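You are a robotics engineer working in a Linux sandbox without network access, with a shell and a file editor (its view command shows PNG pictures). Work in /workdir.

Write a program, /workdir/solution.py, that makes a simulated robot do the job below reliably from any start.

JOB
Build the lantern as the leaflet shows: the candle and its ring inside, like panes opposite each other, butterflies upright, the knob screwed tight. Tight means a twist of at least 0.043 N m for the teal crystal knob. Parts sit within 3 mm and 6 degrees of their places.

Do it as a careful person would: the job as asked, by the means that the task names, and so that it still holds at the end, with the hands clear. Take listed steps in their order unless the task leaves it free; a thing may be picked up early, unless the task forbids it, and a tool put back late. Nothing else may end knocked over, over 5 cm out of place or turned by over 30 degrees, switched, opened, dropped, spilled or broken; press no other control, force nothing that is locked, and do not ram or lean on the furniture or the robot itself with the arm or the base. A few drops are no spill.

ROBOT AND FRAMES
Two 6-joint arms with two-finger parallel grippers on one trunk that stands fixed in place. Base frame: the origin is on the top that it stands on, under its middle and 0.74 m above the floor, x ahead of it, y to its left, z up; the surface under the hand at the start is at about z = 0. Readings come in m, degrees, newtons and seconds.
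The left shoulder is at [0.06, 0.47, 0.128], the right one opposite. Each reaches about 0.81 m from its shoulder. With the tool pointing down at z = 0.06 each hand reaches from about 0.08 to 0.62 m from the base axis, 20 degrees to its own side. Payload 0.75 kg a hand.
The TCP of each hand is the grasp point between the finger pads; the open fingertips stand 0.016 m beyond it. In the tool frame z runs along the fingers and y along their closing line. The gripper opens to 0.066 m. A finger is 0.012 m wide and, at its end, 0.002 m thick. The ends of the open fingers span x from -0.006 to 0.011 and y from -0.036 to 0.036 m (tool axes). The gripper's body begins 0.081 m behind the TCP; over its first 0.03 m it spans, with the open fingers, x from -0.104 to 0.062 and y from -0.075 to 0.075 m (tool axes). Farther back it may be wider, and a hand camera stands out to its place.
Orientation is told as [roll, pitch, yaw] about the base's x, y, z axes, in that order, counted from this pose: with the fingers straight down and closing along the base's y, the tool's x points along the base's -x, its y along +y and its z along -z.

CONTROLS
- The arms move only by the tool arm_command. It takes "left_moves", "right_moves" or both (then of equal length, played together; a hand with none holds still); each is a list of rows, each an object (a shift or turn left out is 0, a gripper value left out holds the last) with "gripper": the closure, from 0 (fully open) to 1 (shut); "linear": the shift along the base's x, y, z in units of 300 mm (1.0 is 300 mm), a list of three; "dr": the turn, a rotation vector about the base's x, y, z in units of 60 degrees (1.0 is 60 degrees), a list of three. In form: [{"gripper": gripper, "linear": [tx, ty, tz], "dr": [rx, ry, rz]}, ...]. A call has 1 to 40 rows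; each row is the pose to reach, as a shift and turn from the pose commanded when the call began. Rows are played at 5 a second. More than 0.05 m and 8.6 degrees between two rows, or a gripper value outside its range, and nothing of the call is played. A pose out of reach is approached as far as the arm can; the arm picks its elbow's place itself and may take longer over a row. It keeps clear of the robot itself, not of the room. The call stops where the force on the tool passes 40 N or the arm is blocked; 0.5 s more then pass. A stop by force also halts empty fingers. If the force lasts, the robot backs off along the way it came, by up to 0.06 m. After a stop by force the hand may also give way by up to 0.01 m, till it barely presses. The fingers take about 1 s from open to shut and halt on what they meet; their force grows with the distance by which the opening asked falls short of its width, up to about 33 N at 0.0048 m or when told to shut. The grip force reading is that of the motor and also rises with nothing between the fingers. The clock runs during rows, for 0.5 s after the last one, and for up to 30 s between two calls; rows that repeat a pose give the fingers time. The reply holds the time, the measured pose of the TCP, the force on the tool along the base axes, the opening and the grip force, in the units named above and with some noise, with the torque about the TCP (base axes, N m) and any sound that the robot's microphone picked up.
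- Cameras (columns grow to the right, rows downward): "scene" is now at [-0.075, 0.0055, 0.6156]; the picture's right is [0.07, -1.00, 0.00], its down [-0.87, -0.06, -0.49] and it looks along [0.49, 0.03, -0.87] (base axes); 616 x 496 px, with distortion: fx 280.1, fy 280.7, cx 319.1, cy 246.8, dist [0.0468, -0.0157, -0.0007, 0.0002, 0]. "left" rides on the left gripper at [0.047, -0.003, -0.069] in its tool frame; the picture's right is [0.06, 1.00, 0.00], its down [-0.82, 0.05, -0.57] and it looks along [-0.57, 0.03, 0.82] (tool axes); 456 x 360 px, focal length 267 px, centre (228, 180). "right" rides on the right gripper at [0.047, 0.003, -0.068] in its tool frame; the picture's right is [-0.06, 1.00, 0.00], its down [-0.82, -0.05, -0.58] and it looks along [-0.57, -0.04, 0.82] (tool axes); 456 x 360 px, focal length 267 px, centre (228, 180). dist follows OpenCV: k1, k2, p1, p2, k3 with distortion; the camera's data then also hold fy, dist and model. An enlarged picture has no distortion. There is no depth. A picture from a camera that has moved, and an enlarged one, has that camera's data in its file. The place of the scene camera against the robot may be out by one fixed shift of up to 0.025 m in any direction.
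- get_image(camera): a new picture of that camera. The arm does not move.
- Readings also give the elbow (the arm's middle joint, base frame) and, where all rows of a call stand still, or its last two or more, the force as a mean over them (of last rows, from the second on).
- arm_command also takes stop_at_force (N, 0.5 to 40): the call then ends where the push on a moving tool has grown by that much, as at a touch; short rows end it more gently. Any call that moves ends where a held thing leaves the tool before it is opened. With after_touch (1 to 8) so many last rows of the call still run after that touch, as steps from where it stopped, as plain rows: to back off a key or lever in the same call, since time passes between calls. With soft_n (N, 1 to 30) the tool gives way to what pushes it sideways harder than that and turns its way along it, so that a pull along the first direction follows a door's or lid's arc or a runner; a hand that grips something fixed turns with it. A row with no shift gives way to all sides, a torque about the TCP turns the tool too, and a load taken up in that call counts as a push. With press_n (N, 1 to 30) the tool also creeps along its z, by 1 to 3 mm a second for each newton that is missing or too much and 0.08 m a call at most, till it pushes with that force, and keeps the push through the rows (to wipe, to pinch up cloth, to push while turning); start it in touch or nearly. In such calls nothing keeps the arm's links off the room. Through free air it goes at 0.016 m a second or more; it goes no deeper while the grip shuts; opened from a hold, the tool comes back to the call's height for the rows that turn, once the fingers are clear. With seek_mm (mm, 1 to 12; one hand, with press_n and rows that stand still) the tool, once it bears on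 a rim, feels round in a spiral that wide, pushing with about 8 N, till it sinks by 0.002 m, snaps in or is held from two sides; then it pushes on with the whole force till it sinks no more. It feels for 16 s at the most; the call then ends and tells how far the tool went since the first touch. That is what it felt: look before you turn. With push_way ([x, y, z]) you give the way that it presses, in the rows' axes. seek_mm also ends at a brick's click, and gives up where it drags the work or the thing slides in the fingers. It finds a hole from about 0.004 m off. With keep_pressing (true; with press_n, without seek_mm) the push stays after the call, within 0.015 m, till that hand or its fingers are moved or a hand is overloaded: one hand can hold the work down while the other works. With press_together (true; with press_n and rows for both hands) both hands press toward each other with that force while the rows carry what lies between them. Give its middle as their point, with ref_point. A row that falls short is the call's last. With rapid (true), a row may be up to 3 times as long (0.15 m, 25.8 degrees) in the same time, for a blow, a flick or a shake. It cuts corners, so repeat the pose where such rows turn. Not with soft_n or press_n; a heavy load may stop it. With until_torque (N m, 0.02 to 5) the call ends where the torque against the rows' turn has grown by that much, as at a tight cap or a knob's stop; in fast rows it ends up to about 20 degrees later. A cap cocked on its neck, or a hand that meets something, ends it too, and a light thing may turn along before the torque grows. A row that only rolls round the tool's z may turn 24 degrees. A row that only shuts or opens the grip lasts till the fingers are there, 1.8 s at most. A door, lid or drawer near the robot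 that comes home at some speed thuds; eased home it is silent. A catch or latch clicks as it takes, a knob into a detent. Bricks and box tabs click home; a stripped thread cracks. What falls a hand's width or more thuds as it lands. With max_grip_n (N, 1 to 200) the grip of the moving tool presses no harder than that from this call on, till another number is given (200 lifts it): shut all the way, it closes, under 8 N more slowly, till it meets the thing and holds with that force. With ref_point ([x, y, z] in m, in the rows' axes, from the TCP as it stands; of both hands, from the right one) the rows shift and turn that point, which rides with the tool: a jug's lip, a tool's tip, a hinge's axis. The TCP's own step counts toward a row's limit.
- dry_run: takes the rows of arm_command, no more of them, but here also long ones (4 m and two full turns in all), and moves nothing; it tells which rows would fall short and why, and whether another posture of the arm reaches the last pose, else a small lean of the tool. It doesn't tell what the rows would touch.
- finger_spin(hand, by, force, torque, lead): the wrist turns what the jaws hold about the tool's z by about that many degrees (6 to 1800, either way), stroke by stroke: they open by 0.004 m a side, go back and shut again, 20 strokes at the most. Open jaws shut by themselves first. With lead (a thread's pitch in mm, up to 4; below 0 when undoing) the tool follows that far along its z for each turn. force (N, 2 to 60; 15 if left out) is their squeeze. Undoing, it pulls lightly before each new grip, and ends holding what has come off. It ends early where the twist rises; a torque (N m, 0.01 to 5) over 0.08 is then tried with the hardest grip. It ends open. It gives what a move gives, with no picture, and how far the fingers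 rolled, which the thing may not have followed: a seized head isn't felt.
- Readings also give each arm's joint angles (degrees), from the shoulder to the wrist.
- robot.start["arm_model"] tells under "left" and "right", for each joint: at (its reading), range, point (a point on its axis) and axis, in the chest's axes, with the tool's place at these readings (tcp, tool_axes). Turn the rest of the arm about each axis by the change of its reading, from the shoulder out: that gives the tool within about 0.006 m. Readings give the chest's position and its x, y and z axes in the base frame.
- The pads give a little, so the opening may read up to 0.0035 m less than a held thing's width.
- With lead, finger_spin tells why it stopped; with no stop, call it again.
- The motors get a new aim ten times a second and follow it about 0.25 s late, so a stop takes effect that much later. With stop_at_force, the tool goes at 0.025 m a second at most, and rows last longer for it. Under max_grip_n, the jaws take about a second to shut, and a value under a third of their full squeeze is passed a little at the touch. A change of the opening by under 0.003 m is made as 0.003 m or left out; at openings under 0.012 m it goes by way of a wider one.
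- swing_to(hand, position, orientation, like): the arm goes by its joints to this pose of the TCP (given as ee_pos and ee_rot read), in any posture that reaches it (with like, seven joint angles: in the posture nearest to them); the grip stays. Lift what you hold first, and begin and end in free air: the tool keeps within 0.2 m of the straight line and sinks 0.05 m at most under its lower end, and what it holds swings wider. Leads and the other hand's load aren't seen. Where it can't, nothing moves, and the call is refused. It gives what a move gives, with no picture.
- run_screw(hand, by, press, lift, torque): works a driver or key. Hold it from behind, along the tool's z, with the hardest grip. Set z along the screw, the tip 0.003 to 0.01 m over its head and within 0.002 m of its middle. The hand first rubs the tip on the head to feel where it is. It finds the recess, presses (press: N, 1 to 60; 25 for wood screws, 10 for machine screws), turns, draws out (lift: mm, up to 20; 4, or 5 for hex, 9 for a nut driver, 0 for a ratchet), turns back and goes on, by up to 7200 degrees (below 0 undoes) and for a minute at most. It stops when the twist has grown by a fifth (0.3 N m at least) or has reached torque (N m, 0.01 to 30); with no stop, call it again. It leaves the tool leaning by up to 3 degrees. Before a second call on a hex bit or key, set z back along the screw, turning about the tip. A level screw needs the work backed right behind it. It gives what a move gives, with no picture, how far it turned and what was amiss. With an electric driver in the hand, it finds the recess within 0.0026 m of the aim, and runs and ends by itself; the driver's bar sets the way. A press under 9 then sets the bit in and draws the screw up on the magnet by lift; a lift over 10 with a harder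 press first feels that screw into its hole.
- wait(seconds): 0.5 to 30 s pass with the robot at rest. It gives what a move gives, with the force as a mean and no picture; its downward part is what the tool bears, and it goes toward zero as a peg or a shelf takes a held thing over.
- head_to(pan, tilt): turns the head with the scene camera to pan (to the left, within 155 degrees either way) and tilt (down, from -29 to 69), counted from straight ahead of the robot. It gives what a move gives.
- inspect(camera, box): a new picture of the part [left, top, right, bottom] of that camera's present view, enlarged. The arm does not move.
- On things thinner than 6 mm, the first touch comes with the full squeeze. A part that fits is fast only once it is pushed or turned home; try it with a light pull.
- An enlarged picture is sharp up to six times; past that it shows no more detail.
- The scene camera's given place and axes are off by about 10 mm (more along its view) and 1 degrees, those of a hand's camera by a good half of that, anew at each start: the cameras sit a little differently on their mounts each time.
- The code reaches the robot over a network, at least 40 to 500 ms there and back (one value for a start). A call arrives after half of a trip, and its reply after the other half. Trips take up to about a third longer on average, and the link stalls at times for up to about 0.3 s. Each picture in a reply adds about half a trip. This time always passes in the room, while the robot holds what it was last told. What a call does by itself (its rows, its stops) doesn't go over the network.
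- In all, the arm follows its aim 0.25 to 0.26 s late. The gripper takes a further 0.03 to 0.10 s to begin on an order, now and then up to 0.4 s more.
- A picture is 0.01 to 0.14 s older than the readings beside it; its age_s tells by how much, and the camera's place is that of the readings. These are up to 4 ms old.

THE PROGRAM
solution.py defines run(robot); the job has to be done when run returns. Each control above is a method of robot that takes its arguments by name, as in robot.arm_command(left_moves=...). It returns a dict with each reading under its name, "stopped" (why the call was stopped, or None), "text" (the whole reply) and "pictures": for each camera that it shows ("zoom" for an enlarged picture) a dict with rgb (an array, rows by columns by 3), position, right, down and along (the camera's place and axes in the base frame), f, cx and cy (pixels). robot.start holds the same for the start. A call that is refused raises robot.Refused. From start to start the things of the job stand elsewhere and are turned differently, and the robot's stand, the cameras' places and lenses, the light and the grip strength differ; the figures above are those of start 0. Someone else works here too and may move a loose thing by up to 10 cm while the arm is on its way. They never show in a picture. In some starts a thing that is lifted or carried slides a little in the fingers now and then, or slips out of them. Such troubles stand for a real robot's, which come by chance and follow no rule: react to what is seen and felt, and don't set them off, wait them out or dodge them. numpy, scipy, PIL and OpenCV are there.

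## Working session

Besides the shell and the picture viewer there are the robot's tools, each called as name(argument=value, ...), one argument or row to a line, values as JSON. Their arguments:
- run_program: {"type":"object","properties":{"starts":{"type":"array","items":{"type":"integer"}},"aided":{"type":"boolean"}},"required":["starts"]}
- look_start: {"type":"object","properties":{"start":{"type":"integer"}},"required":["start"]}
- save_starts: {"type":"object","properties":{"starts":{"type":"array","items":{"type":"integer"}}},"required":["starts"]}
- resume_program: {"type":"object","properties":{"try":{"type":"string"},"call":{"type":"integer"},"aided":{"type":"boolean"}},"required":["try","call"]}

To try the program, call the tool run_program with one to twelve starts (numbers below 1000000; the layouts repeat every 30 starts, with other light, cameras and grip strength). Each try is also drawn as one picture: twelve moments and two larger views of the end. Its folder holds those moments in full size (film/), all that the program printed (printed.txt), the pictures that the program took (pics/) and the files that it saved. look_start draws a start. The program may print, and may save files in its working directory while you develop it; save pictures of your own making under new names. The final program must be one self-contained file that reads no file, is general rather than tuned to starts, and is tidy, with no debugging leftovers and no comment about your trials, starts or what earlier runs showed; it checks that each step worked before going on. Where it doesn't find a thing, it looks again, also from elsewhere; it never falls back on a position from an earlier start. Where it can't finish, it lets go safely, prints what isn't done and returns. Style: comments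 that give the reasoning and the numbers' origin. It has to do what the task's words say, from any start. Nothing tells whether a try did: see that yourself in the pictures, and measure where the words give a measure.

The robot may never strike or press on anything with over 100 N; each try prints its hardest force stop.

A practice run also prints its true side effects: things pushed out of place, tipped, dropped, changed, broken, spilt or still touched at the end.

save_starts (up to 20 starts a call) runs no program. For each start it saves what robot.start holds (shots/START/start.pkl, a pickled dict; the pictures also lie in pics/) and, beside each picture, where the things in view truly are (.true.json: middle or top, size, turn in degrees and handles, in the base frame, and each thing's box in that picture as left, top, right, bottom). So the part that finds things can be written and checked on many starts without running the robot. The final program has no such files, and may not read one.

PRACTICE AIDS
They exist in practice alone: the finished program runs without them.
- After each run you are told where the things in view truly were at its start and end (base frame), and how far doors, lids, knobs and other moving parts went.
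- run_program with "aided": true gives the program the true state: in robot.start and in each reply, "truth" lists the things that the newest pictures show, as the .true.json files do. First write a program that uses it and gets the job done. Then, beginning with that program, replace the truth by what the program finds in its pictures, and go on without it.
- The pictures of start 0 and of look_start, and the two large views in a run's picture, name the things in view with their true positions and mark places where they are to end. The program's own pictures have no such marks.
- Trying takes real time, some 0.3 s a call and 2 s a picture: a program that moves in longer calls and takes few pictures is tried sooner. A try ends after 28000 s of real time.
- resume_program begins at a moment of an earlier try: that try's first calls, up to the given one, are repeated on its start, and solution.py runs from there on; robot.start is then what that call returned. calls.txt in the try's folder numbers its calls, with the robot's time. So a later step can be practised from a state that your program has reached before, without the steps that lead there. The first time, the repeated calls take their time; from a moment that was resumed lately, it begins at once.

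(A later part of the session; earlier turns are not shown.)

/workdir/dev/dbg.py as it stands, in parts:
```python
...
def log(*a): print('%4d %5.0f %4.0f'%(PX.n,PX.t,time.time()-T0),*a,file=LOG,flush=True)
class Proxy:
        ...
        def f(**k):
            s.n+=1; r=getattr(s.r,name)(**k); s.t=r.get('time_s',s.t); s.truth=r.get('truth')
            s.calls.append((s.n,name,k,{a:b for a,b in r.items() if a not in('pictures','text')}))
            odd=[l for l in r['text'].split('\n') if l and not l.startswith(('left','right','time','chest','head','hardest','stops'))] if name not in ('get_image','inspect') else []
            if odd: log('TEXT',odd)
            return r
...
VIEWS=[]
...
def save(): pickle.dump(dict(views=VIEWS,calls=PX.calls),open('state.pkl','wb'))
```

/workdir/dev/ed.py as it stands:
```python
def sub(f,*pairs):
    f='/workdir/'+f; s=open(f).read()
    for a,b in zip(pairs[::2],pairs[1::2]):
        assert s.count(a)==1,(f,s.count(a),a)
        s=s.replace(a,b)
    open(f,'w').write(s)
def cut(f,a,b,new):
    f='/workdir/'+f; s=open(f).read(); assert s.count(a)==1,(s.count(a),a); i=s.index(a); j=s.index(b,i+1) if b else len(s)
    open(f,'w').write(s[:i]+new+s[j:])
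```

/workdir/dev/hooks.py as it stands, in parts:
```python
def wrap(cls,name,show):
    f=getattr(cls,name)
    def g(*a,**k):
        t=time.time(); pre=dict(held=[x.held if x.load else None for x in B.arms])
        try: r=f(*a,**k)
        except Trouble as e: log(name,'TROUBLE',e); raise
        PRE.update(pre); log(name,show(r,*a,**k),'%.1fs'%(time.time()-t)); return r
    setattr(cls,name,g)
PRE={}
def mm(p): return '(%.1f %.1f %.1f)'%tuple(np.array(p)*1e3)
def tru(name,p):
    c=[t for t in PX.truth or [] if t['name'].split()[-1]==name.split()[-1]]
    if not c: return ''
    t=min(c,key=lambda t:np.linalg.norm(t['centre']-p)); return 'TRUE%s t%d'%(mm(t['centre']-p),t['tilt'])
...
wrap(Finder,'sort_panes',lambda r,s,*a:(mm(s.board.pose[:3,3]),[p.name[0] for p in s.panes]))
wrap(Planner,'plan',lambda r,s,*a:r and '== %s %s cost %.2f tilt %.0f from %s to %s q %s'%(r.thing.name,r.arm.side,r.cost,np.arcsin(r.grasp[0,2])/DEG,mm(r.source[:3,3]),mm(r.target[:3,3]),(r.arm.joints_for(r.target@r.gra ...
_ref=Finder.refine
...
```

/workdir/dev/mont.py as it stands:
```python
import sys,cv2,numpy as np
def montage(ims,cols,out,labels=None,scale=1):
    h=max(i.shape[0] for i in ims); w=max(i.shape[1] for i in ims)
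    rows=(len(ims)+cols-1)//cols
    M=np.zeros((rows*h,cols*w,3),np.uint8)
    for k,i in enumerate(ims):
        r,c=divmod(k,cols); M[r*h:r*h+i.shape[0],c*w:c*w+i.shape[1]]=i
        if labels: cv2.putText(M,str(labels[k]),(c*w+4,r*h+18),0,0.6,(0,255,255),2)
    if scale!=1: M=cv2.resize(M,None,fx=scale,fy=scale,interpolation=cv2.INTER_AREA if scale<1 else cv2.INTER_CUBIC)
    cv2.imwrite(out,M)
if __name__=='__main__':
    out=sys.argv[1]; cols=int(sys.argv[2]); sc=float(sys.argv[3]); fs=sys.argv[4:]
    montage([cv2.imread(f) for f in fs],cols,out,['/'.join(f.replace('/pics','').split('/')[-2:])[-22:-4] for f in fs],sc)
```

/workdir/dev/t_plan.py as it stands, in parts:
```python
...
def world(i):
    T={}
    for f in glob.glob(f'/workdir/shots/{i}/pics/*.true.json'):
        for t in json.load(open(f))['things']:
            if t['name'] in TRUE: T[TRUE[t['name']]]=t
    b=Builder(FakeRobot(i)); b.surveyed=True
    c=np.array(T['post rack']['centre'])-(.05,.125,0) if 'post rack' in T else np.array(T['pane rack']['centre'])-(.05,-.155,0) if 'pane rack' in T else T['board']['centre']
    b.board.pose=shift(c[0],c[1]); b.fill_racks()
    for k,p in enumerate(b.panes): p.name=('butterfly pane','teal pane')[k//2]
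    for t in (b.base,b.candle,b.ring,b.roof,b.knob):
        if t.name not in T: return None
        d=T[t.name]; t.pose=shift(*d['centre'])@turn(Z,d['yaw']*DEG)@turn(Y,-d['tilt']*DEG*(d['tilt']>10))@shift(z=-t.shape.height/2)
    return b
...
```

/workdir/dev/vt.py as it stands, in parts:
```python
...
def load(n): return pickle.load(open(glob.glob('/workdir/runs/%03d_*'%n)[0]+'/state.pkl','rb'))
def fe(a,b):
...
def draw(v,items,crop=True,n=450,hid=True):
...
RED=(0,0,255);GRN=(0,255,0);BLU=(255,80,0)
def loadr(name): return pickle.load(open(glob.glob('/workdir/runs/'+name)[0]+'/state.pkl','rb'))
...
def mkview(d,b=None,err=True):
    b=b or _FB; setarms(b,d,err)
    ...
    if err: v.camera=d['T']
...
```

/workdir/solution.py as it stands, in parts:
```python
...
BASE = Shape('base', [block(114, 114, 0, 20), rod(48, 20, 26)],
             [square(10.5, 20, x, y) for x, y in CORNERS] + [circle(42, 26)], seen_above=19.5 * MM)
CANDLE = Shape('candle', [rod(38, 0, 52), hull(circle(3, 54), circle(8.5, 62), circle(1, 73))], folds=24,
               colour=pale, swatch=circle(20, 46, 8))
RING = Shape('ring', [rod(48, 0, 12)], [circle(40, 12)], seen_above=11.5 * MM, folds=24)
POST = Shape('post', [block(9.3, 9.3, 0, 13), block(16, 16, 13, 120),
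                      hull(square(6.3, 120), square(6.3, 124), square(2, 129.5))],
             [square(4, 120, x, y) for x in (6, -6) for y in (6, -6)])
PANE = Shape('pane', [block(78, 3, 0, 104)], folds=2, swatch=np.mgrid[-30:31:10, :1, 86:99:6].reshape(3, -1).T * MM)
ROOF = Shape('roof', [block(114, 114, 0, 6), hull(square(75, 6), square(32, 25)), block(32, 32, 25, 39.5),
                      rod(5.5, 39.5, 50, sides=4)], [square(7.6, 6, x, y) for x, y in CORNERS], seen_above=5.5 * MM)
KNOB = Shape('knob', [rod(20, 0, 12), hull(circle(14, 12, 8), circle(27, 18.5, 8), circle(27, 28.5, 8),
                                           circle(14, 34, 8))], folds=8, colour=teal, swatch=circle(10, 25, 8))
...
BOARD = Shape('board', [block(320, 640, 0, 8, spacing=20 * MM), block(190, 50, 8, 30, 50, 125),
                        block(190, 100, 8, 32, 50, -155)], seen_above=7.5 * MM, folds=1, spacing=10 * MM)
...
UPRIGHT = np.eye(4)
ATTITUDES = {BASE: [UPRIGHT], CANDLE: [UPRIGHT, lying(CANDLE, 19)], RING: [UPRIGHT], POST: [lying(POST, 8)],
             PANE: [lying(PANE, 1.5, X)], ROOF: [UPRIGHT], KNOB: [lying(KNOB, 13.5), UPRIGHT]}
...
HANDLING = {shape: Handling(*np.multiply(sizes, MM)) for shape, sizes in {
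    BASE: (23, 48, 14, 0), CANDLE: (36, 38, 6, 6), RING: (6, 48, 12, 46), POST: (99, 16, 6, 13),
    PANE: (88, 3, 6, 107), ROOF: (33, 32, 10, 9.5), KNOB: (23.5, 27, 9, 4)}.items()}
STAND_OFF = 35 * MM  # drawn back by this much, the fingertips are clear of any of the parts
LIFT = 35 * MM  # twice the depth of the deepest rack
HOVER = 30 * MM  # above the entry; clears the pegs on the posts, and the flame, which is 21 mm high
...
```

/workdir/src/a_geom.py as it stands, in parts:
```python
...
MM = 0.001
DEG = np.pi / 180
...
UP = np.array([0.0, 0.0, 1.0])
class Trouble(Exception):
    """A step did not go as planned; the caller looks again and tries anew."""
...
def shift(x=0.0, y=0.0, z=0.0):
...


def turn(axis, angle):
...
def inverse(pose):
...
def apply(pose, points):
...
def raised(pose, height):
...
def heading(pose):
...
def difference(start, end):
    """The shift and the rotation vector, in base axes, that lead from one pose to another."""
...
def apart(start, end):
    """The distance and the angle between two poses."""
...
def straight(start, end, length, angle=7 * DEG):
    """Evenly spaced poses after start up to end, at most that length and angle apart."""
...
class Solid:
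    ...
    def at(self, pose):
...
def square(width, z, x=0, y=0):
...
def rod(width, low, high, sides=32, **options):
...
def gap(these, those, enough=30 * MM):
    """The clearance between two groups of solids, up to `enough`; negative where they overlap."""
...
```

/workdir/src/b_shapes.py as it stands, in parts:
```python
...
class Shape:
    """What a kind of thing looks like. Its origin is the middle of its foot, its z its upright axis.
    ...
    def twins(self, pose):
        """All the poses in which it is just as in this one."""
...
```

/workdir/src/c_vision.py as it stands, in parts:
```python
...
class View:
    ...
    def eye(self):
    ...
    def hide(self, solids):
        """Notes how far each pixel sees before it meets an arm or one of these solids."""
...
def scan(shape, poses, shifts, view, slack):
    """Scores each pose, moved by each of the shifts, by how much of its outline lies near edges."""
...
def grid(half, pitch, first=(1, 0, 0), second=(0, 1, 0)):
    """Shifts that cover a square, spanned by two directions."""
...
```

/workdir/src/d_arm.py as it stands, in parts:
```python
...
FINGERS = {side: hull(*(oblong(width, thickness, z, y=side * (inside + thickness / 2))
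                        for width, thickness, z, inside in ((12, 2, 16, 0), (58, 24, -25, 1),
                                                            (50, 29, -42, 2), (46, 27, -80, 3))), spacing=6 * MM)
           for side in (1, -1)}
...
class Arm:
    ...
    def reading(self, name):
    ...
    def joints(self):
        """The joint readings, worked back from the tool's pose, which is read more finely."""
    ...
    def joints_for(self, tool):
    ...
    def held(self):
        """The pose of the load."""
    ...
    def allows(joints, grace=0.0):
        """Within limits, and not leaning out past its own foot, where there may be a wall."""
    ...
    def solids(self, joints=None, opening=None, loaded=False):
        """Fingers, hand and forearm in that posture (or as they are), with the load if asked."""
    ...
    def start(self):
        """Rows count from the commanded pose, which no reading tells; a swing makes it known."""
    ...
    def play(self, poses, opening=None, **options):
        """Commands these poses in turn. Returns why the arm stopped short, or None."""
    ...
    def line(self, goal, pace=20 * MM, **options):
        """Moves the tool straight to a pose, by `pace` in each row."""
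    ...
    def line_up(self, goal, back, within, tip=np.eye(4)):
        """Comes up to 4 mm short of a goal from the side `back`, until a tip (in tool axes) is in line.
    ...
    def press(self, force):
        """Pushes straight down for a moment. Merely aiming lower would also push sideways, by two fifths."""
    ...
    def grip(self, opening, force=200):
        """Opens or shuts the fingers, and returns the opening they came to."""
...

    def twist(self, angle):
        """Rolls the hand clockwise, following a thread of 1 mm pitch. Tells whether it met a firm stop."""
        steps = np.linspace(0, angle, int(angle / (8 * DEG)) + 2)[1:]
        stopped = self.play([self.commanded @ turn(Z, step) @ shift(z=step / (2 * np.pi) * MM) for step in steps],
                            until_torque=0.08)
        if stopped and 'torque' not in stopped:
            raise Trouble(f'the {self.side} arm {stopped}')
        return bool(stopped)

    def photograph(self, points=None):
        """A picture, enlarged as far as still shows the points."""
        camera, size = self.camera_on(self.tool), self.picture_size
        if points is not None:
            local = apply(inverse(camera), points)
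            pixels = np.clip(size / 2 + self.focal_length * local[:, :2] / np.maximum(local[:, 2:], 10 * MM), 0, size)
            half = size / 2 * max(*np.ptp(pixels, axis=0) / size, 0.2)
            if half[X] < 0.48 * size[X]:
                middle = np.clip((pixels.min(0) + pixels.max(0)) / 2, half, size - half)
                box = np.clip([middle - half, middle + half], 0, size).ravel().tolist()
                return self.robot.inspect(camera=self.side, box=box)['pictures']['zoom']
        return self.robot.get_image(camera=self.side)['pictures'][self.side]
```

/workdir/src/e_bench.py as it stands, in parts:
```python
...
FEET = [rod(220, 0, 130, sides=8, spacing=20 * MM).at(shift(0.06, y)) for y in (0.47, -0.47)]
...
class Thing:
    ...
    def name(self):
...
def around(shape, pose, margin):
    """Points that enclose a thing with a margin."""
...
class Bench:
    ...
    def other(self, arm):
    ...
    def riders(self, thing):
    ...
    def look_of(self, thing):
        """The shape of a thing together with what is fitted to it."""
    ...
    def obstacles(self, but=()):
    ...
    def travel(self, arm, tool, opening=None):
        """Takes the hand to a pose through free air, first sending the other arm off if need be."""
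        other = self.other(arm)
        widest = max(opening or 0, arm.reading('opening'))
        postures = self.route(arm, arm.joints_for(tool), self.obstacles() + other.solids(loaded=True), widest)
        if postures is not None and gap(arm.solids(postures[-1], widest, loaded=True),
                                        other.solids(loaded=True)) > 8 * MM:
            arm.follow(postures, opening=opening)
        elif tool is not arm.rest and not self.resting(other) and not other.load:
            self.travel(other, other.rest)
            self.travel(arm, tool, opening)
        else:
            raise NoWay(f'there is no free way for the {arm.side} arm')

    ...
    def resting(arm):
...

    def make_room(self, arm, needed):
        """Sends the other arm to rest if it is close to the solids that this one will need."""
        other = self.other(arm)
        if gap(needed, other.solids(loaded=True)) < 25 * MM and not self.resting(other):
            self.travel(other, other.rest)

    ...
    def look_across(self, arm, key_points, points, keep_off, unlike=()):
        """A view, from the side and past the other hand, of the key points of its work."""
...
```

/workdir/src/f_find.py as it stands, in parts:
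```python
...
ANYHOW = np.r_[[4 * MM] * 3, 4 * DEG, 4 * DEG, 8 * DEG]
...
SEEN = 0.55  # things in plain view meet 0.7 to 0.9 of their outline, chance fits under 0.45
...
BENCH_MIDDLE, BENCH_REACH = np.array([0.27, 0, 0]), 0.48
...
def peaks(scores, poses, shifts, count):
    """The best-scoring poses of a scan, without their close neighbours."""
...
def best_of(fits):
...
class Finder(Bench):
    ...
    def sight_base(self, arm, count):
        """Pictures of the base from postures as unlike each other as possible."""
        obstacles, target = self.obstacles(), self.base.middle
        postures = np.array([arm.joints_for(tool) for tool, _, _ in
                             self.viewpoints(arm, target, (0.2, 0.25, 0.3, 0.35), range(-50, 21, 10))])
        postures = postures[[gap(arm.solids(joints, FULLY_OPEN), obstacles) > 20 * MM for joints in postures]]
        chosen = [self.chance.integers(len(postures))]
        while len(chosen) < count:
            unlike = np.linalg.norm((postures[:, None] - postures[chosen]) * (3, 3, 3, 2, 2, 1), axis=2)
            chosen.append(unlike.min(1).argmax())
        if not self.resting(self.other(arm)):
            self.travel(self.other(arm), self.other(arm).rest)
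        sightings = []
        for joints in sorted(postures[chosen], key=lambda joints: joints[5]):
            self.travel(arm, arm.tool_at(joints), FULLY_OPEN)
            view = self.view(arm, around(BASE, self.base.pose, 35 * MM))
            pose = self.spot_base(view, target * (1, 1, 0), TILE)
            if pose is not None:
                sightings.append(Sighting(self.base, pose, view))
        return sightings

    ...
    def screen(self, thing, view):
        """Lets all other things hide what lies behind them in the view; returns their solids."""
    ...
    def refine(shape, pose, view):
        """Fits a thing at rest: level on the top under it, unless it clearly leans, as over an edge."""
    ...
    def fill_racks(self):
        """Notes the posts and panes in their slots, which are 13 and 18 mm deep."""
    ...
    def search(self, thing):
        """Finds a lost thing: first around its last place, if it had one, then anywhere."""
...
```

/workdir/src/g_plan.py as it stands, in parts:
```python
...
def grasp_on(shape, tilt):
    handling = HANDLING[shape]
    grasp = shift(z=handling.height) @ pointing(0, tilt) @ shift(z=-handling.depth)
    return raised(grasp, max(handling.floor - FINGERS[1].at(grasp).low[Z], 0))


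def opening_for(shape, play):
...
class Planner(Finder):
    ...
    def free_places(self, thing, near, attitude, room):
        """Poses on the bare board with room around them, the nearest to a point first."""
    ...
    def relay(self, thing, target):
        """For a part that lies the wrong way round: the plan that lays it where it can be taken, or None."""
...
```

```bash
cd /workdir && cat > src/h_hands.py <<'E'


# ------------------------------------------------------------------------------------- handling

# Spreads for fit(), in tool axes: between the pads a part can slide and pivot, but do little else.
IN_FINGERS = np.r_[3 * MM, 1.5 * MM, 3 * MM, 1 * DEG, 5 * DEG, 1.5 * DEG]
# What is left of a camera's error after the calibration.
CAMERA_DOUBT = np.r_[[1.5 * MM] * 3, [0.25 * DEG] * 3]
CLEARLY = 0.06  # so much more of its outline has to be met before a thing is believed to have moved


class Handler(Planner):
    """Picks parts up and puts them in."""

    @staticmethod
    def holds(arm):
        """Shut on nothing, the fingers read under half a millimetre; on a pane, nearly two."""
        return arm.reading('opening') > 0.8 * MM

    # ---- picking up

    def eye_up(self, arm, thing, pose):
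        """The pose of a thing expected just ahead of the hand, by the hand's own camera."""
        shape, middle = thing.shape, shift(*thing.shape.middle(pose))
        view = self.view(arm, around(shape, pose, 15 * MM))
        self.screen(thing, view)
        poses = [middle @ turn(Z, yaw * DEG) @ inverse(middle) @ pose for yaw in (0, -8, 8, -16, 16)]
        shifts = grid(12 * MM, 1.5 * MM)
        moved = best_of(self.refine(shape, guess, view)
                        for guess in peaks(scan(shape, poses, shifts, view, 1 * MM), poses, shifts, 2))
        unmoved = self.refine(shape, pose, view)
        pose, share = moved if moved[1] > unmoved[1] + CLEARLY else unmoved
        if share < 0.8 * SEEN:
            thing.lost, thing.on = True, None
            raise Trouble(f'the {thing.name} is not where it should be')
        return pose

    def reach_for(self, arm, thing, pose, grasp):
        """Brings the open fingers round a thing, after a last look from the stand-off."""
        self.make_room(arm, arm.solids(arm.joints_for(pose @ grasp)))
        self.travel(arm, pose @ grasp @ shift(z=-STAND_OFF), opening_for(thing.shape, 11 * MM))
        for _ in range(3):
            pose = self.eye_up(arm, thing, pose)
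            self.place(thing, pose)
            if apart(arm.tool, pose @ grasp @ shift(z=-STAND_OFF))[0] < 5 * MM:
                break
            arm.line(pose @ grasp @ shift(z=-STAND_OFF), 10 * MM)
        if not arm.line_up(pose @ grasp, -(pose @ grasp)[:3, Z], 1 * MM):
            self.let_go(arm, thing.shape)
            raise Trouble(f'the fingers met something on their way to the {thing.name}')
        arm.line(pose @ grasp, free=False)

    def close_on(self, arm, shape, force=200):
        """The pads give by up to 3.5 mm, so the opening may read that much less than the width."""
        if not (-5 * MM < arm.grip(0, force) - HANDLING[shape].width < 4 * MM and self.holds(arm)):
            self.let_go(arm, shape)
            raise Trouble(f'the fingers missed the {shape.name}')

    @staticmethod
    def let_go(arm, shape):
        tool, arm.load = arm.tool, None
        arm.grip(max(opening_for(shape, 7 * MM), arm.reading('opening')))
        arm.line(tool @ shift(z=-STAND_OFF), 10 * MM)

    def pick(self, plan, lift=LIFT):
        arm, thing = plan.arm, plan.thing
        self.tried[arm, thing, plan.tilt] += 1
        self.reach_for(arm, thing, plan.source, plan.grasp)
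        self.close_on(arm, thing.shape)
        arm.load, arm.in_hand, thing.on = thing, inverse(arm.tool) @ thing.pose, None
        arm.line(raised(arm.tool, lift), 8 * MM)

    # ---- watching

    def register(self, view):
        """Corrects a view's camera so that the lantern is where it is noted; only their relation matters."""
        loads = [solid for arm in self.arms if arm.load for solid in arm.load.shape.at(arm.held)]
        view.hide(self.solids(but=[self.base, *self.riders(self.base)]) + loads)
        seen, share = fit(self.look_of(self.base), self.base.pose, [view], shift(*self.base.middle),
                          CAMERA_DOUBT, 2.5 * MM)
        if share < 0.7 * SEEN or apart(seen, self.base.pose)[0] > 5 * MM:
            self.base.lost = True
            raise Trouble('the lantern is not where it was')
        view.camera = self.base.pose @ inverse(seen) @ view.camera
        view.hide(self.solids())
        return view

    def watch(self, arm, seat, unlike=None):
        """The other hand's view of the load and its seat; from a new side if views are given to differ from."""
        shape, watcher = arm.load.shape, self.other(arm)
        mouth = raised(seat, HANDLING[shape].entry)
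        points = np.vstack([around(shape, arm.held, 10 * MM), *(apply(mouth, square(70, z)) for z in (0, -25))])
        if unlike is None:
            return self.register(self.view(watcher, points))
        foot = shape.solids[0].points
        foot = foot[foot[:, Z] < 1 * MM][::3]
        key_points = np.vstack([apply(raised(mouth, height), foot) for height in (2 * MM, HOVER, HOVER + 20 * MM)])
        way_down = [solid for height in np.arange(0, HANDLING[shape].entry + HOVER, 50 * MM)
                    for solid in arm.solids(arm.joints_for(raised(seat, height) @ inverse(arm.in_hand)))]
        return self.register(self.look_across(watcher, key_points, points, way_down + arm.solids(loaded=True), unlike))

    @staticmethod
    def gauge(arm, views, slide):
        """Measures the load's pose; it may have pivoted between the pads, or slid that far."""
        shape, tool = arm.load.shape, arm.tool
        pads = tool @ shift(z=HANDLING[shape].depth)
        poses = [pads @ turn(Y, pivot * DEG) @ inverse(pads) @ arm.held for pivot in np.arange(-30, 31, 1.5)]
        shifts = grid(slide, 1.5 * MM, tool[:3, X], tool[:3, Z])
        scores = sum(scan(shape, poses, shifts, view, 1 * MM) for view in views)
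        moved = best_of(fit(shape, pose, views, pads, IN_FINGERS) for pose in peaks(scores, poses, shifts, 4))
        unmoved = fit(shape, arm.held, views, pads, IN_FINGERS)
        pose, share = moved if moved[1] > unmoved[1] + CLEARLY else unmoved
        if share < 0.6 * SEEN:
            raise Trouble(f'the {shape.name} cannot be made out in the hand')
        return pose

    def sunk(self, arm, seat, height):
        """Whether the other hand's camera sees the load at most that high over its seat, and in line with it."""
        offset = difference(seat, self.gauge(arm, [self.watch(arm, seat)], 3 * MM))
        return offset[Z] < height and np.linalg.norm(offset[:2]) < 4 * MM and np.linalg.norm(offset[3:5]) < 6 * DEG

    def stands_at(self, part, seat, within):
        """Whether a view from the side shows a part at that place in the lantern; up to three are tried."""
        shape, views, part.on, part.lost = part.shape, [], None, True
        key_points = apply(seat, shape.points[::len(shape.points) // 40])
        for arm in (*self.arms[::-1], self.arms[1]):
            self.send_to_rest(self.other(arm))
            views.append(self.register(self.look_across(arm, key_points, around(shape, seat, 35 * MM), (), views)))
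            pose, share = fit(shape, seat, views[-1:], shift(*shape.middle(seat)), ANYHOW * (0.3, 0.3, 1, 0.3, 0.3, 2))
            if share > SEEN and apart(pose, seat)[0] < within:
                self.place(part, seat)
                part.on = self.base
                return True
        return False

    # ---- putting in

    @staticmethod
    def lower(arm, seat, height, step):
        """Lowers the load in steps to a height over its seat, or until it stays behind; returns how high it is.

        The arm is a spring of about 0.6 N a millimetre, so a few millimetres of lag are a light push.
        """
        aim = arm.held[Z, 3] - seat[Z, 3]
        while aim > height and arm.held[Z, 3] - seat[Z, 3] < aim + 3 * MM + step / 3:
            aim = max(aim - step, height)
            arm.line(raised(seat, aim) @ inverse(arm.in_hand), 5 * MM, free=False)
        return arm.held[Z, 3] - seat[Z, 3]

    def enter(self, arm, seat, aim):
        """Lowers the hovering load into its seat. Tells whether it is felt and seen to be home."""
        entry = HANDLING[arm.load.shape].entry
        if not arm.line_up(raised(aim, entry) @ inverse(arm.in_hand), UP, 0.5 * MM, arm.in_hand):
            return False
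        inside = max(entry - 12 * MM, -1 * MM)
        height = self.lower(arm, aim, inside, 3 * MM)
        if height > inside + 6 * MM:
            return False
        if entry > 20 * MM:
            # A pane that catches on a post pivots in the fingers without holding the hand back.
            if not self.sunk(arm, seat, entry - 5 * MM) or self.lower(arm, aim, 5 * MM, 15 * MM) > 13 * MM:
                return False
            height = self.lower(arm, aim, -1 * MM, 6 * MM)
        if height > 1.5 * MM:
            arm.press(4)
        return arm.held[Z, 3] - seat[Z, 3] < 3 * MM and self.sunk(arm, seat, min(entry / 2, 3 * MM))

    def insert(self, arm, seat):
        """Fits the load to the lantern. Whatever else happens, it is not left half in."""
        part, hover = arm.load, HANDLING[arm.load.shape].entry + HOVER
        self.travel(arm, raised(seat, hover) @ inverse(arm.in_hand))
        for attempt in range(5):
            views = []
            for _ in range(2):
                views.append(self.watch(arm, seat, views))
            arm.in_hand = inverse(arm.tool) @ self.gauge(arm, views, 30 * MM)
            # Should the same aim fail twice, the fault is in the aim; so then it is varied.
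            aim, home = shift(*self.chance.normal(0, 0.8 * MM * (attempt > 1), 2)) @ seat, False
            try:
                arm.line(raised(aim, hover - 10 * MM) @ inverse(arm.in_hand), 10 * MM)
                home = self.enter(arm, seat, aim)
            finally:
                if not home:
                    arm.line(raised(arm.tool, hover - difference(seat, arm.held)[Z]), 8 * MM)
            if home:
                self.place(part, seat)
                part.on = self.base
                self.let_go(arm, part.shape)
                self.eye_up(arm, part, seat)
                return
        raise Trouble(f'the {part.name} does not go in')

    def set_down(self, arm, pose):
        """Lowers the load, which is over that pose, until it rests."""
        thing = arm.load
        arm.line_up(pose @ inverse(arm.in_hand), UP, 1 * MM, arm.in_hand)
        self.lower(arm, pose, -3 * MM, 3 * MM)
        self.place(thing, pose)
        self.let_go(arm, thing.shape)
        self.place(thing, self.eye_up(arm, thing, pose))

    def carry_to(self, arm, pose):
        self.travel(arm, raised(pose, LIFT) @ inverse(arm.in_hand))
        self.set_down(arm, pose)
E
git -C /workdir status >/dev/null 2>&1 || (git init -q . && printf 'runs\nshots\nstart0\n*.pkl\n' > .gitignore); rm src/h_job.py
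cat > src/i_job.py <<'E'


# -------------------------------------------------------------------------------------- the job

# Both arms reach this place well. The right one is a little nearer, as it must stand upright over the
# knob. Turned by 15 degrees, the lantern shows that arm, which has the panes on its side, a corner.
WORKPLACE = shift(0.28, -0.04) @ turn(Z, 15 * DEG)
# Where the parts go, in the base's axes and the leaflet's order. The knob first rests on its thread.
SEATS = [(CANDLE, shift(z=20 * MM)), (RING, shift(z=26 * MM)),
         *((POST, shift(x * MM, y * MM, 7 * MM)) for y in (-44, 44) for x in (44, -44)),
         *((shape, turn(Z, side * DEG) @ shift(0, 44 * MM, 20 * MM))
           for shape, side in ((BUTTERFLY, 0), (BUTTERFLY, 180), (PANE, 270), (PANE, 90))),
         (ROOF, shift(z=126.5 * MM)), (KNOB, shift(z=172.5 * MM))]
THREAD = 6 * MM  # six turns of 1 mm


class Builder(Handler):
    """Puts the lantern together."""

    def __init__(self, robot):
        super().__init__(robot)
        self.goal = None  # the seat of the part in hand, turned to suit the hand, in the base's axes
        self.tight = False

    def open_seats(self):
        fitted = self.riders(self.base)
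        return [(shape, seat) for shape, seat in SEATS
                if not any(part.shape is shape and apart(self.base.pose @ seat, part.pose)[0] < 20 * MM
                           for part in fitted)]

    def move_base(self):
        """Brings the base to the workplace. Its cup gives the fingers only 5 mm, so it skims over the board."""
        base = self.base
        if base.lost:
            self.search(base)
        others = BOARD.at(self.board.pose)[1:] + self.solids(but=[self.board, base])
        places = self.free_places(base, WORKPLACE[:3, 3], turn(Z, heading(WORKPLACE)), 22 * MM)
        for plan in (plan for place in itertools.islice(places, 0, 60, 6) for plan in self.plans(base, base.pose, place)):
            clear = all(gap(BASE.at(pose), others) > 3 * MM for pose in straight(plan.source, plan.target, 10 * MM))
            self.pick(plan, 6 * MM if clear else LIFT)
            plan.arm.line(raised(plan.target, 6 * MM if clear else LIFT) @ inverse(plan.arm.in_hand), 8 * MM)
            self.set_down(plan.arm, plan.target)
            if apart(base.pose, plan.target)[0] > 15 * MM:
                raise Trouble('the base has stayed behind')
            return

    def fetch(self, shape, seat):
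        """Takes up a part for a seat. Where it first has to be laid another way round, only that is done."""
        target = self.base.pose @ seat
        parts = [part for part in self.things if part.shape is shape and part.on is not self.base]
        for part in parts:
            if part.lost:
                # What slips from the fingers over its seat may well drop into it.
                if part.pose is not None and apart(part.pose, target)[0] < 0.15 and self.stands_at(part, target, 3 * MM):
                    return
                self.search(part)
        plans = [plan for part in parts for plan in self.plans(part, part.pose, target)]
        if plans:
            plan = min(plans, key=lambda plan: plan.cost)
            self.goal = inverse(self.base.pose) @ plan.target
            self.pick(plan)
        elif plan := self.relay(parts[0], target):
            self.goal = None
            self.pick(plan)
            self.carry_to(plan.arm, plan.target)
        else:
            raise Trouble(f'no arm can bring the {shape.name} to its place')

    def screw(self):
        """Turns the knob down in strokes of three quarters of a turn, each with a new grip on its flats."""
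        knob, grasp = self.knob, grasp_on(KNOB, 0)
        arm = min(self.arms, key=lambda arm: apart(arm.shoulder, knob.pose)[0])
        self.send_to_rest(self.other(arm))
        self.reach_for(arm, knob, min(KNOB.twins(knob.pose),
                                      key=lambda twin: abs(arm.joints_for(twin @ grasp)[5] + 135 * DEG)), grasp)
        stops = 0
        for _ in range(13):
            # Under a grip of 10 N the pads ride over the crystal's corners before the thread could strip.
            self.close_on(arm, KNOB, 10)
            turned = arm.twist(270 * DEG)
            # The stop is the thread's end only if a new grip meets it again at once.
            stops = 0 if turned is None else stops + 1 if turned < 60 * DEG else 1
            if stops == 2:
                break
            arm.grip(opening_for(KNOB, 9 * MM))
            arm.roll(-270 * DEG if turned is None else -45 * DEG * round(turned / (45 * DEG)))
        self.let_go(arm, KNOB)
        on_thread = self.base.pose @ SEATS[-1][1]
        if self.stands_at(knob, raised(on_thread, -THREAD), 2.5 * MM):
            self.tight = stops == 2
        if not self.tight:
            raise Trouble('the knob is not tight yet')

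    def advance(self):
        """Takes the next step towards the finished lantern."""
        if self.base.lost:
            self.search(self.base)
        seats = self.open_seats()
        arm = next((arm for arm in self.arms if arm.load), None)
        if arm and self.goal is None:
            self.carry_to(arm, arm.load.pose)
        elif arm:
            try:
                self.insert(arm, self.base.pose @ self.goal)
            finally:
                # Unless the lantern was at fault, the part goes back to be taken anew.
                self.goal = self.goal if self.base.lost else None
        elif seats:
            self.fetch(*seats[0])
        else:
            self.screw()

    def feel_loads(self):
        """Notes what has slipped from the fingers as lost, somewhere below the hand."""
        for arm in self.arms:
            if arm.load:
                with contextlib.suppress(Trouble):
                    arm.grip(0)
                if not self.holds(arm):
                    arm.load.pose, arm.load.lost, arm.load = arm.held, True, None

    def persist(self, step, done=lambda: True):
        """Repeats a step until it is done; gives up after eight mishaps with no part gained in between."""
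        mishaps = collections.Counter()
        while True:
            try:
                step()
                if done():
                    return
            except Trouble as trouble:
                print(f'Trying again, as {trouble}.')
                self.feel_loads()
                mishaps[len(self.riders(self.base))] += 1
                if max(mishaps.values()) >= 8:
                    raise

    def build(self):
        for arm in self.arms:
            arm.start()
        for step in (self.calibrate, self.survey, self.move_base):
            self.persist(step)
        self.persist(self.advance, lambda: self.tight)

    def clear_off(self):
        """Puts back what is still in hand and takes both hands away."""
        for arm in sorted(self.arms, key=lambda arm: not arm.load) * 2:
            with contextlib.suppress(Trouble):
                if arm.load:
                    self.carry_to(arm, arm.load.pose)
                self.send_to_rest(arm)


def run(robot):
    builder = Builder(robot)
    try:
        builder.build()
        print('The lantern is built and its knob is tight.')
    except (Trouble, robot.Refused) as trouble:
        missing = [shape.name for shape, _ in builder.open_seats()]
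        print(f'Giving up, as {trouble}. Not fitted: {", ".join(missing) or "nothing"}. The knob is not tight.')
    builder.clear_off()
E
python - <<'E'
exec(open('/workdir/dev/ed.py').read())
cut('src/d_arm.py',"    def twist(self","    def photograph(",'''    def roll(self, angle, pitch=0.0, **options):
        """Rolls the hand clockwise about the fingers' axis, advancing by `pitch` in a turn."""
        steps = np.linspace(0, angle, int(abs(angle) / (8 * DEG)) + 2)[1:]
        return self.play([self.commanded @ turn(Z, step) @ shift(z=pitch * step / (2 * np.pi)) for step in steps],
                         **options)

    def twist(self, angle):
        """Follows a thread of 1 mm pitch. Returns the angle at which it met a firm stop, or None.

        The stop is set at nearly twice the 0.043 N m that count as tight.
        """
        aim, before = self.commanded, self.joints[5]
        stopped = self.roll(angle, 1 * MM, until_torque=0.08)
        if not stopped:
            return None
        if 'torque' not in stopped:
            raise Trouble(f'the {self.side} arm {stopped}')
        turned = self.joints[5] - before
        self.play([aim @ turn(Z, turned)])
        return turned

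''')
sub('src/e_bench.py',"""    def make_room(self""","""    def send_to_rest(self, arm):
        if not self.resting(arm):
            self.travel(arm, arm.rest)

    def make_room(self""","""        if gap(needed, other.solids(loaded=True)) < 25 * MM and not self.resting(other):
            self.travel(other, other.rest)""","""        if gap(needed, other.solids(loaded=True)) < 25 * MM:
            self.send_to_rest(other)""","""            self.travel(other, other.rest)
            self.travel(arm""","""            self.send_to_rest(other)
            self.travel(arm""")
sub('src/f_find.py',"""        if not self.resting(self.other(arm)):
            self.travel(self.other(arm), self.other(arm).rest)
""","""        self.send_to_rest(self.other(arm))
""")
cut('dev/hooks.py',"wrap(Planner,'plan'",None,'''_pick=Handler.pick
def pick(s,r,*a):
    log('== %s %s cost %.2f tilt %d from %s to %s q %s'%(r.thing.name,r.arm.side,r.cost,r.tilt,mm(r.source[:3,3]),mm(r.target[:3,3]),(r.arm.joints_for(r.target@r.grasp)/DEG).astype(int))); _pick(s,r,*a)
    log('picked',fe(r.grasp,inverse(r.arm.in_hand))+' open %.1f'%(r.arm.reading('opening')*1e3))
Handler.pick=pick
_fit=fit; SH=[]
def fit(*a,**k):
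    r=_fit(*a,**k); SH.append(r); del SH[:-40]; return r
def share(p): return '%.2f '%next((s for q,s in SH[::-1] if q is p),-1)
wrap(Handler,'eye_up',lambda r,s,a,t,p:'v%d '%(len(VIEWS)-1)+share(r)+fe(p@shift(z=HANDLING[t.shape].height),r@shift(z=HANDLING[t.shape].height))+' '+tru(t.name,t.shape.middle(r)))
wrap(Handler,'register',lambda r,s,v,*a:'v%d %.2f '%(v.id,SH[-1][1])+fe(s.base.pose,SH[-1][0])+' az %.0f'%(np.arctan2(*(v.eye-s.base.middle)[1::-1])/DEG))
wrap(Handler,'gauge',lambda r,a,v,*x:share(r)+fe(a.held,r)+' '+tru(a.load.name,a.load.shape.middle(r)),True)
wrap(Arm,'line_up',lambda r,a,g,b,w,tip=np.eye(4):'%s '%r+fe(g@tip,a.tool@tip))
wrap(Handler,'lower',lambda r,a,seat,h,*x:'%.0f '%(h*1e3)+fe(seat,a.held),True)
wrap(Arm,'press',lambda r,a,*x:fe(PRE['held'][a.side=='right'],a.held))
wrap(Handler,'sunk',lambda r,*a:r)
wrap(Handler,'stands_at',lambda r,s,p,seat,*a:'%s %.2f '%(r,SH[-1][1])+fe(seat,SH[-1][0]))
wrap(Handler,'enter',lambda r,s,a,*x:'%s %s'%(a.load.name,r))
wrap(Arm,'twist',lambda r,a,*x:(r and int(r/DEG),a.reading('moment')[2],a.reading('opening'),int(a.joints[5]/DEG)))
_run=run; _init=Builder.__init__; _print=print
def init(s,r):
    global B; B=s; _init(s,r)
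Builder.__init__=init
def print(*a,**k):
    if 'file' not in k: log('PRINT',*a,'@','/'.join(f.name for f in traceback.extract_tb(sys.exc_info()[2]) if f.name!='g'))
    _print(*a,**k)
def run(robot):
  global PX
  PX=Proxy(robot)
  try: _run(PX); log('done')
  except Exception: log('FAILED',traceback.format_exc()[-1200:])
  finally: save()
''')
sub('dev/hooks.py',"def wrap(cls,name,show):","def wrap(cls,name,show,static=False):","setattr(cls,name,g)","setattr(cls,name,staticmethod(g) if static else g)")
cut('dev/t_plan.py',"    b.board.pose=shift",None,'''    b.place(b.board,shift(c[0],c[1])); b.fill_racks()
    for k,p in enumerate(b.panes): p.shape=(BUTTERFLY,PANE)[k//2]
    for t in (b.base,b.candle,b.ring,b.roof,b.knob):
        if t.name not in T: return None
        d=T[t.name]; b.place(t,shift(*d['centre'])@turn(Z,d['yaw']*DEG)@turn(Y,-d['tilt']*DEG*(d['tilt']>10))@shift(z=-t.shape.height/2))
    return b
if __name__=='__main__':
  for i in map(int,sys.argv[1:]):
    b=world(i); t0=time.time()
    if b is None: print(i,'incomplete'); continue
    o=[]
    def note(p): o.append('%s:%s%d/%.1f'%(p.thing.name[:2],p.arm.side[0],p.tilt,p.cost)); p.thing.pose=p.target
    T=next(b.free_places(b.base,WORKPLACE[:3,3],turn(Z,15*DEG),22*MM)); p=b.plans(b.base,b.base.pose,T)[0]; note(p)
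    others = BOARD.at(b.board.pose)[1:] + b.solids(but=[b.board, b.base])
    o.append('[%d %d]'%(min(gap(BASE.at(pose), others) for pose in straight(p.source, p.target, 10 * MM))*1e3,apart(p.source,p.target)[1]/DEG))
    for sh,seat in SEATS:
        parts=[x for x in b.things if x.shape is sh and x.on is not b.base]; T=b.base.pose@seat
        for k in range(2):
            ps=[p for x in parts for p in b.plans(x,x.pose,T)]
            if ps:
                p=min(ps,key=lambda p:p.cost); note(p); p.thing.on=b.base
                if p.cost<.8 and sh in (POST,PANE,BUTTERFLY): o.pop()
                break
            p=b.relay(parts[0],T)
            if p is None: o.append(sh.name+':NONE'); parts[0].pose=T; parts[0].on=b.base; break
            o.append('RELAY%d'%(p.target[2,2]>.5)); note(p)
    print(i,*o,'%.0fs'%(time.time()-t0),flush=True)
''')
E
(python dev/t_plan.py $(seq 0 14) > /tmp/p1 2>&1 & python dev/t_plan.py $(seq 15 29) > /tmp/p2 2>&1; wait); cat /tmp/p1 /tmp/p2 | cut -c1-230
```

```text
0 ba:r24/0.5 [13 77] ca:l24/0.2 ri:r12/0.1 ro:l24/0.2 kn:r55/0.6 3s
1 ba:r12/0.1 [14 57] ca:l24/0.2 ri:r12/0.1 ro:l24/0.2 knob:NONE 10s
2 ba:r12/0.1 [23 45] ca:l24/0.2 ri:r12/0.1 ro:l24/0.2 kn:r78/1.0 3s
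3 ba:r12/0.1 [30 17] ca:l24/0.2 ri:r-12/0.1 ro:l24/0.1 knob:NONE 10s
4 ba:r12/0.2 [22 3] ca:l-24/0.5 ri:r-12/0.1 ro:l24/0.2 kn:r66/0.6 3s
5 ba:r24/0.2 [20 32] ca:l24/0.2 ri:r12/0.1 ro:l24/0.1 knob:NONE 10s
6 ba:r12/0.1 [30 21] ca:l24/0.2 ri:r12/0.0 ro:l24/0.2 kn:r78/0.8 4s
7 ba:r24/0.2 [25 8] ca:l24/0.2 ri:r12/0.1 ro:l24/0.1 kn:r45/0.7 3s
8 ba:r12/0.1 [18 58] ca:l-24/0.4 ri:r12/0.1 ro:l24/0.1 kn:r66/0.6 4s
9 ba:r12/0.1 [16 83] ca:l24/0.2 ri:r12/0.1 ro:l24/0.1 kn:r55/0.6 4s
10 ba:r12/0.1 [30 17] ca:l66/1.0 ri:r12/0.1 ro:l24/0.2 kn:r45/0.4 3s
11 ba:r12/0.1 [30 14] ca:l24/0.2 ri:r-12/0.1 ro:l24/0.1 kn:r45/0.5 3s
12 ba:r12/0.1 [6 92] RELAY0 ca:l105/0.6 ca:r45/0.9 ri:r12/0.1 te:r24/1.5 ro:l24/0.2 kn:r66/0.6 17s
13 ba:r24/0.3 [16 22] ca:r-12/0.1 ri:r0/0.0 ro:l35/0.4 kn:r45/0.6 3s
14 ba:r12/0.1 [24 20] ca:l24/0.2 ri:r12/0.0 ro:l24/0.1 kn:r66/0.6 4s
15 ba:r12/0.1 [21 5] ca:l24/0.2 ri:r12/0.0 ro:l24/0.2 kn:r-78/0.8 3s
16 ba:r24/0.2 [14 32] ca:l24/0.3 ri:r12/0.1 bu:r24/1.6 te:r24/1.7 ro:l24/0.2 kn:r-66/0.7 3s
17 ba:r12/0.1 [11 81] ca:l24/0.2 ri:r12/0.1 ro:l24/0.1 kn:r66/0.6 3s
18 ba:r12/0.1 [30 16] ca:l-24/0.4 ri:r12/0.1 ro:l24/0.1 knob:NONE 10s
19 ba:r12/0.1 [22 10] ca:l24/0.2 ri:r-24/0.3 ro:l24/0.1 kn:r-78/0.8 3s
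20 ba:r24/0.2 [8 70] ca:l24/0.2 ri:r12/0.1 ro:l24/0.1 kn:r45/0.4 3s
21 ba:r12/0.1 [19 4] ca:l24/0.2 ri:r12/0.1 ro:l24/0.1 kn:r-78/0.8 3s
22 ba:r12/0.2 [21 75] ca:l24/0.3 ri:r24/0.2 bu:r24/1.6 te:r24/1.7 ro:l24/0.2 kn:r78/0.8 3s
23 ba:r12/0.1 [26 19] ca:l24/0.2 ri:r12/0.0 ro:l24/0.2 kn:r90/1.1 3s
24 ba:r12/0.1 [30 17] ca:l24/0.2 ri:r12/0.1 ro:l24/0.2 kn:r55/0.6 4s
25 ba:r12/0.1 [16 77] ca:l24/0.2 ri:r12/0.1 ro:l24/0.1 kn:r45/0.5 3s
26 ba:r12/0.1 [22 35] ca:l24/0.2 ri:r12/0.1 ro:l24/0.2 knob:NONE 10s
27 ba:r12/0.1 [18 2] ca:l24/0.2 ri:r12/0.1 ro:l24/0.2 knob:NONE 10s
28 ba:r12/0.1 [23 7] ca:l24/0.2 ri:r12/0.0 ro:l24/0.2 kn:r55/0.5 3s
29 ba:r12/0.1 [4 109] ca:l24/0.2 ri:r12/0.1 ro:l24/0.2 kn:r78/1.3 4sbash: git: command not found
```

```bash
cd /workdir && rm -f .gitignore; mkdir -p bak/c4a && cp src/*.py bak/c4a/; cat > /tmp/t5.py <<'E'
__name__='x'
exec(open('/workdir/dev/t_plan.py').read())
for i in (1,5):
    b=world(i); b.base.pose=raised(WORKPLACE,.008)
    for sh,seat in SEATS[:-1]:
        x=[x for x in b.things if x.shape is sh and x.on is not b.base][0]; x.pose=b.base.pose@seat; x.on=b.base
    T=b.base.pose@SEATS[-1][1]; k=b.knob; print(k.middle,k.pose[:3,2],b.board.pose[:3,3])
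    arm=b.arms[1]; near=(arm.rest[:3, 3] + BENCH_MIDDLE) / 2
    for att in ATTITUDES[KNOB]:
      for yaw in range(0,360,360 if att is UPRIGHT else 45):
        for p in itertools.islice(b.free_places(k,near,turn(Z,yaw*DEG)@att,.04),1):
            print(yaw,KNOB.middle(p)*100,[(q.tilt,round(q.cost,1)) for q in b.plans(k,p,T)[:1]],[(q.tilt,round(q.cost,1)) for q in b.plans(k,k.pose,p)[:1]])
E
python /tmp/t5.py | sed 's/np.float64//g'
```

```text
[ 0.22 -0.28  0.02] [-0.71  0.71  0.  ] [ 0.22 -0.04  0.  ]
0 [ 27.   -30.     2.15] [(-55, (0.8))] []
45 [16.   -8.    2.15] [] []
90 [17.   -8.    2.15] [] []
135 [15.   -8.    2.15] [(-78, (1.0))] []
180 [ 27.   -30.     2.15] [(-78, (0.8))] []
225 [15.   -8.    2.15] [(-66, (0.7))] []
270 [16.   -8.    2.15] [(-45, (2.7))] []
315 [16.   -8.    2.15] [] []
0 [ 27.  -30.    2.5] [(12, (0.0))] []
[ 0.23 -0.38  0.01] [-0.6   0.77  0.19] [ 0.27 -0.04  0.  ]
0 [ 27.   -30.     2.15] [(55, (0.6))] []
90 [ 17.   -17.     2.15] [(90, (1.1))] []
180 [ 27.   -30.     2.15] [(-78, (0.8))] []
270 [ 17.   -17.     2.15] [(-78, (0.8))] []
315 [ 18.   -29.     2.15] [(45, (0.5))] []
0 [ 17.  -17.    2.5] [(12, (0.0))] []
```

```bash
cd /workdir && python - <<'E'
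exec(open('/workdir/dev/ed.py').read())
sub('src/g_plan.py',"""    return raised(grasp, max(handling.floor - FINGERS[1].at(grasp).low[Z], 0))""","""    return raised(grasp, max(handling.floor - apply(grasp, square(12, 16))[:, Z].min(), 0))""")
E
(python dev/t_plan.py 1 2 3 5 6 10 12 15 > /tmp/p1 2>&1 & python dev/t_plan.py 18 19 21 22 23 26 27 29 > /tmp/p2 2>&1; wait); cat /tmp/p1 /tmp/p2 | sed 's/ba:.*\] //' | cut -c1-230
```

```text
1 ca:l24/0.2 ri:r12/0.1 ro:l24/0.2 kn:r-105/2.1 3s
2 ca:l24/0.2 ri:r12/0.1 ro:l24/0.2 kn:r-90/1.0 3s
3 ca:l24/0.2 ri:r-12/0.1 ro:l24/0.1 kn:r-105/1.5 3s
5 ca:l24/0.2 ri:r12/0.1 ro:l24/0.1 knob:NONE 9s
6 ca:l24/0.2 ri:r12/0.0 ro:l24/0.2 kn:r78/0.8 3s
10 ca:l66/1.0 ri:r12/0.1 ro:l24/0.2 kn:r45/0.4 3s
12 RELAY0 ca:l105/0.6 ca:r45/0.9 ri:r12/0.1 te:r24/1.5 ro:l24/0.2 kn:r66/0.6 16s
15 ca:l24/0.2 ri:r12/0.0 ro:l24/0.2 kn:r-78/0.8 3s
18 ca:l-24/0.4 ri:r12/0.1 ro:l24/0.1 knob:NONE 10s
19 ca:l24/0.2 ri:r-24/0.3 ro:l24/0.1 kn:r-78/0.8 3s
21 ca:l24/0.2 ri:r12/0.1 ro:l24/0.1 kn:r-78/0.8 3s
22 ca:l24/0.3 ri:r24/0.2 bu:r24/1.6 te:r24/1.7 ro:l24/0.2 kn:r78/0.8 3s
23 ca:l24/0.2 ri:r12/0.0 ro:l24/0.2 kn:r78/1.0 3s
26 ca:l24/0.2 ri:r12/0.1 ro:l24/0.2 knob:NONE 10s
27 ca:l24/0.2 ri:r12/0.1 ro:l24/0.2 kn:r-105/1.5 3s
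29 ca:l24/0.2 ri:r12/0.1 ro:l24/0.2 kn:r-90/1.0 3s
```

```bash
cd /workdir && cat > /tmp/t5.py <<'E'
__name__='x'
exec(open('/workdir/dev/t_plan.py').read())
for i in (5,18,26):
    b=world(i); k=b.knob; print(k.middle*100,k.pose[:3,2],b.board.pose[:3,3]*100)
    for p in b.panes: p.lost=True
    b.ring.lost=True
    arm=b.arms[1]; ob=b.obstacles(but=[k])
    for tilt in (66,78,90,105,-66,-78,-90,-105):
        g=grasp_on(KNOB,tilt*DEG)
        for tw in KNOB.twins(k.pose):
            t=tw@g
            if abs(t[2,1])<.15 and t[2,2]<0:
                qs=[arm.joints_for(e) for e in (t,t@shift(z=-STAND_OFF),raised(t,LIFT))]
                print(tilt,(qs[0]/DEG).astype(int),[arm.allows(q) for q in qs],np.array([gap(arm.solids(q,.049),ob) for q in qs])*1e3,round(gap(arm.solids(qs[0],.049),FEET)*1e3))
E
python /tmp/t5.py | sed 's/np.float64//g'
```

```text
[ 22.6 -37.8   1.3] [-0.6   0.77  0.19] [27.3 -3.5  0. ]
66 [ 45 -14 150 -17  47 -70] [True, False, False] [-6.46 -1.73 -1.98] -6
78 [ 32 -16 150  -1  45 -95] [True, True, True] [-7.28  2.61  2.62] -7
90 [  19  -13  149   13   48 -118] [True, True, True] [-7.28  2.38  1.73] -7
105 [   6   -5  146   26   57 -139] [True, True, True] [-6.85  4.88  2.79] -7
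-66 [ 45 -14 150 -17  47 109] [True, False, False] [-6.7  -1.73 -2.09] -7
-78 [ 32 -16 150  -1  45  84] [True, True, True] [-7.28  2.65  2.65] -7
-90 [ 19 -13 149  13  48  61] [True, True, True] [-7.28  2.3   1.51] -7
-105 [  6  -5 146  26  57  40] [True, True, True] [-6.56  4.98  3.89] -7
[ 15.2 -30.7   2.2] [-0.95  0.31  0.  ] [22.3 -3.5  0. ]
66 [ 88 -13 150 -29  53 -53] [True, False, False] [-13.58  -2.77  -3.84] -14
78 [ 75 -17 150 -16  48 -75] [False, False, False] [-15.24   1.12   1.89] -15
90 [ 62 -18 150   0  47 -99] [False, False, False] [-13.76   9.09   9.09] -14
105 [  47  -13  147   17   53 -125] [True, True, False] [-9.4   9.16  8.4 ] -9
-66 [ 88 -13 150 -29  53 126] [True, False, False] [-14.29  -2.14  -4.4 ] -14
-78 [ 75 -17 150 -16  48 104] [False, False, False] [-15.24   1.54   2.3 ] -15
-90 [ 62 -18 150   0  47  80] [False, False, False] [-13.76   9.09   9.09] -14
-105 [ 47 -13 147  17  53  54] [True, True, False] [-8.52  8.64  7.88] -9
[ 26.4 -36.7   1.5] [ 0.54  0.83 -0.17] [22.3 -3.5  0. ]
66 [ 37  14 121 -11  76 -13] [True, True, True] [-7.32 21.69 27.68] 30
78 [ 34   6 128  -8  65 -17] [True, True, True] [-2.87 29.58 30.  ] 30
90 [ 31  -1 135  -5  54 -22] [True, True, True] [-2.06 30.   30.  ] 30
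105 [ 25 -10 145   4  40 -34] [True, True, True] [-1.63 30.   30.  ] 30
-66 [ 37  14 121 -11  76 166] [True, True, True] [-3.29 25.73 30.  ] 30
-78 [ 34   6 128  -8  65 162] [True, True, True] [-2.87 29.58 30.  ] 30
-90 [ 31  -1 135  -5  54 157] [True, True, True] [-2.06 30.   30.  ] 16
-105 [ 25 -10 145   4  40 145] [True, True, True] [-1.63  3.65  3.79] 0
```

```bash
cd /workdir && cat > /tmp/t6.py <<'E'
exec(open('/workdir/dev/vt.py').read())
st=loadr('030_start20')
F=Shape('f',[rod(220,0,20,8),rod(170,20,80,8),rod(120,80,160,8)],spacing=.008)
c=[]
for i,d in enumerate(st['views']):
    for y in (.47,-.47):
        l=apply(inverse(d['T']),(.06,y,.06)); u=np.array([d['cx'],d['cy']])+d['f']*l[:2]/l[2]
        if l[2]>0 and 30<u[0]<426 and 30<u[1]<300: c.append((i,y))
print(c)
ims=[]
for i,y in c[::max(len(c)//3,1)][:3]:
    v=mkview(st['views'][i]); ims.append(draw(v,[(F,shift(.06,y),RED)],n=400))
cv2.imwrite('/tmp/a.png',np.hstack(ims))
E
python /tmp/t6.py
```

```text
[(18, -0.47), (19, -0.47), (37, 0.47), (65, 0.47), (69, -0.47), (70, -0.47), (71, -0.47), (75, -0.47), (76, -0.47), (77, -0.47), (78, -0.47), (79, -0.47), (80, -0.47), (81, -0.47), (82, -0.47), (85, -0.47), (86, -0.47), (87, -0.47)]
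```

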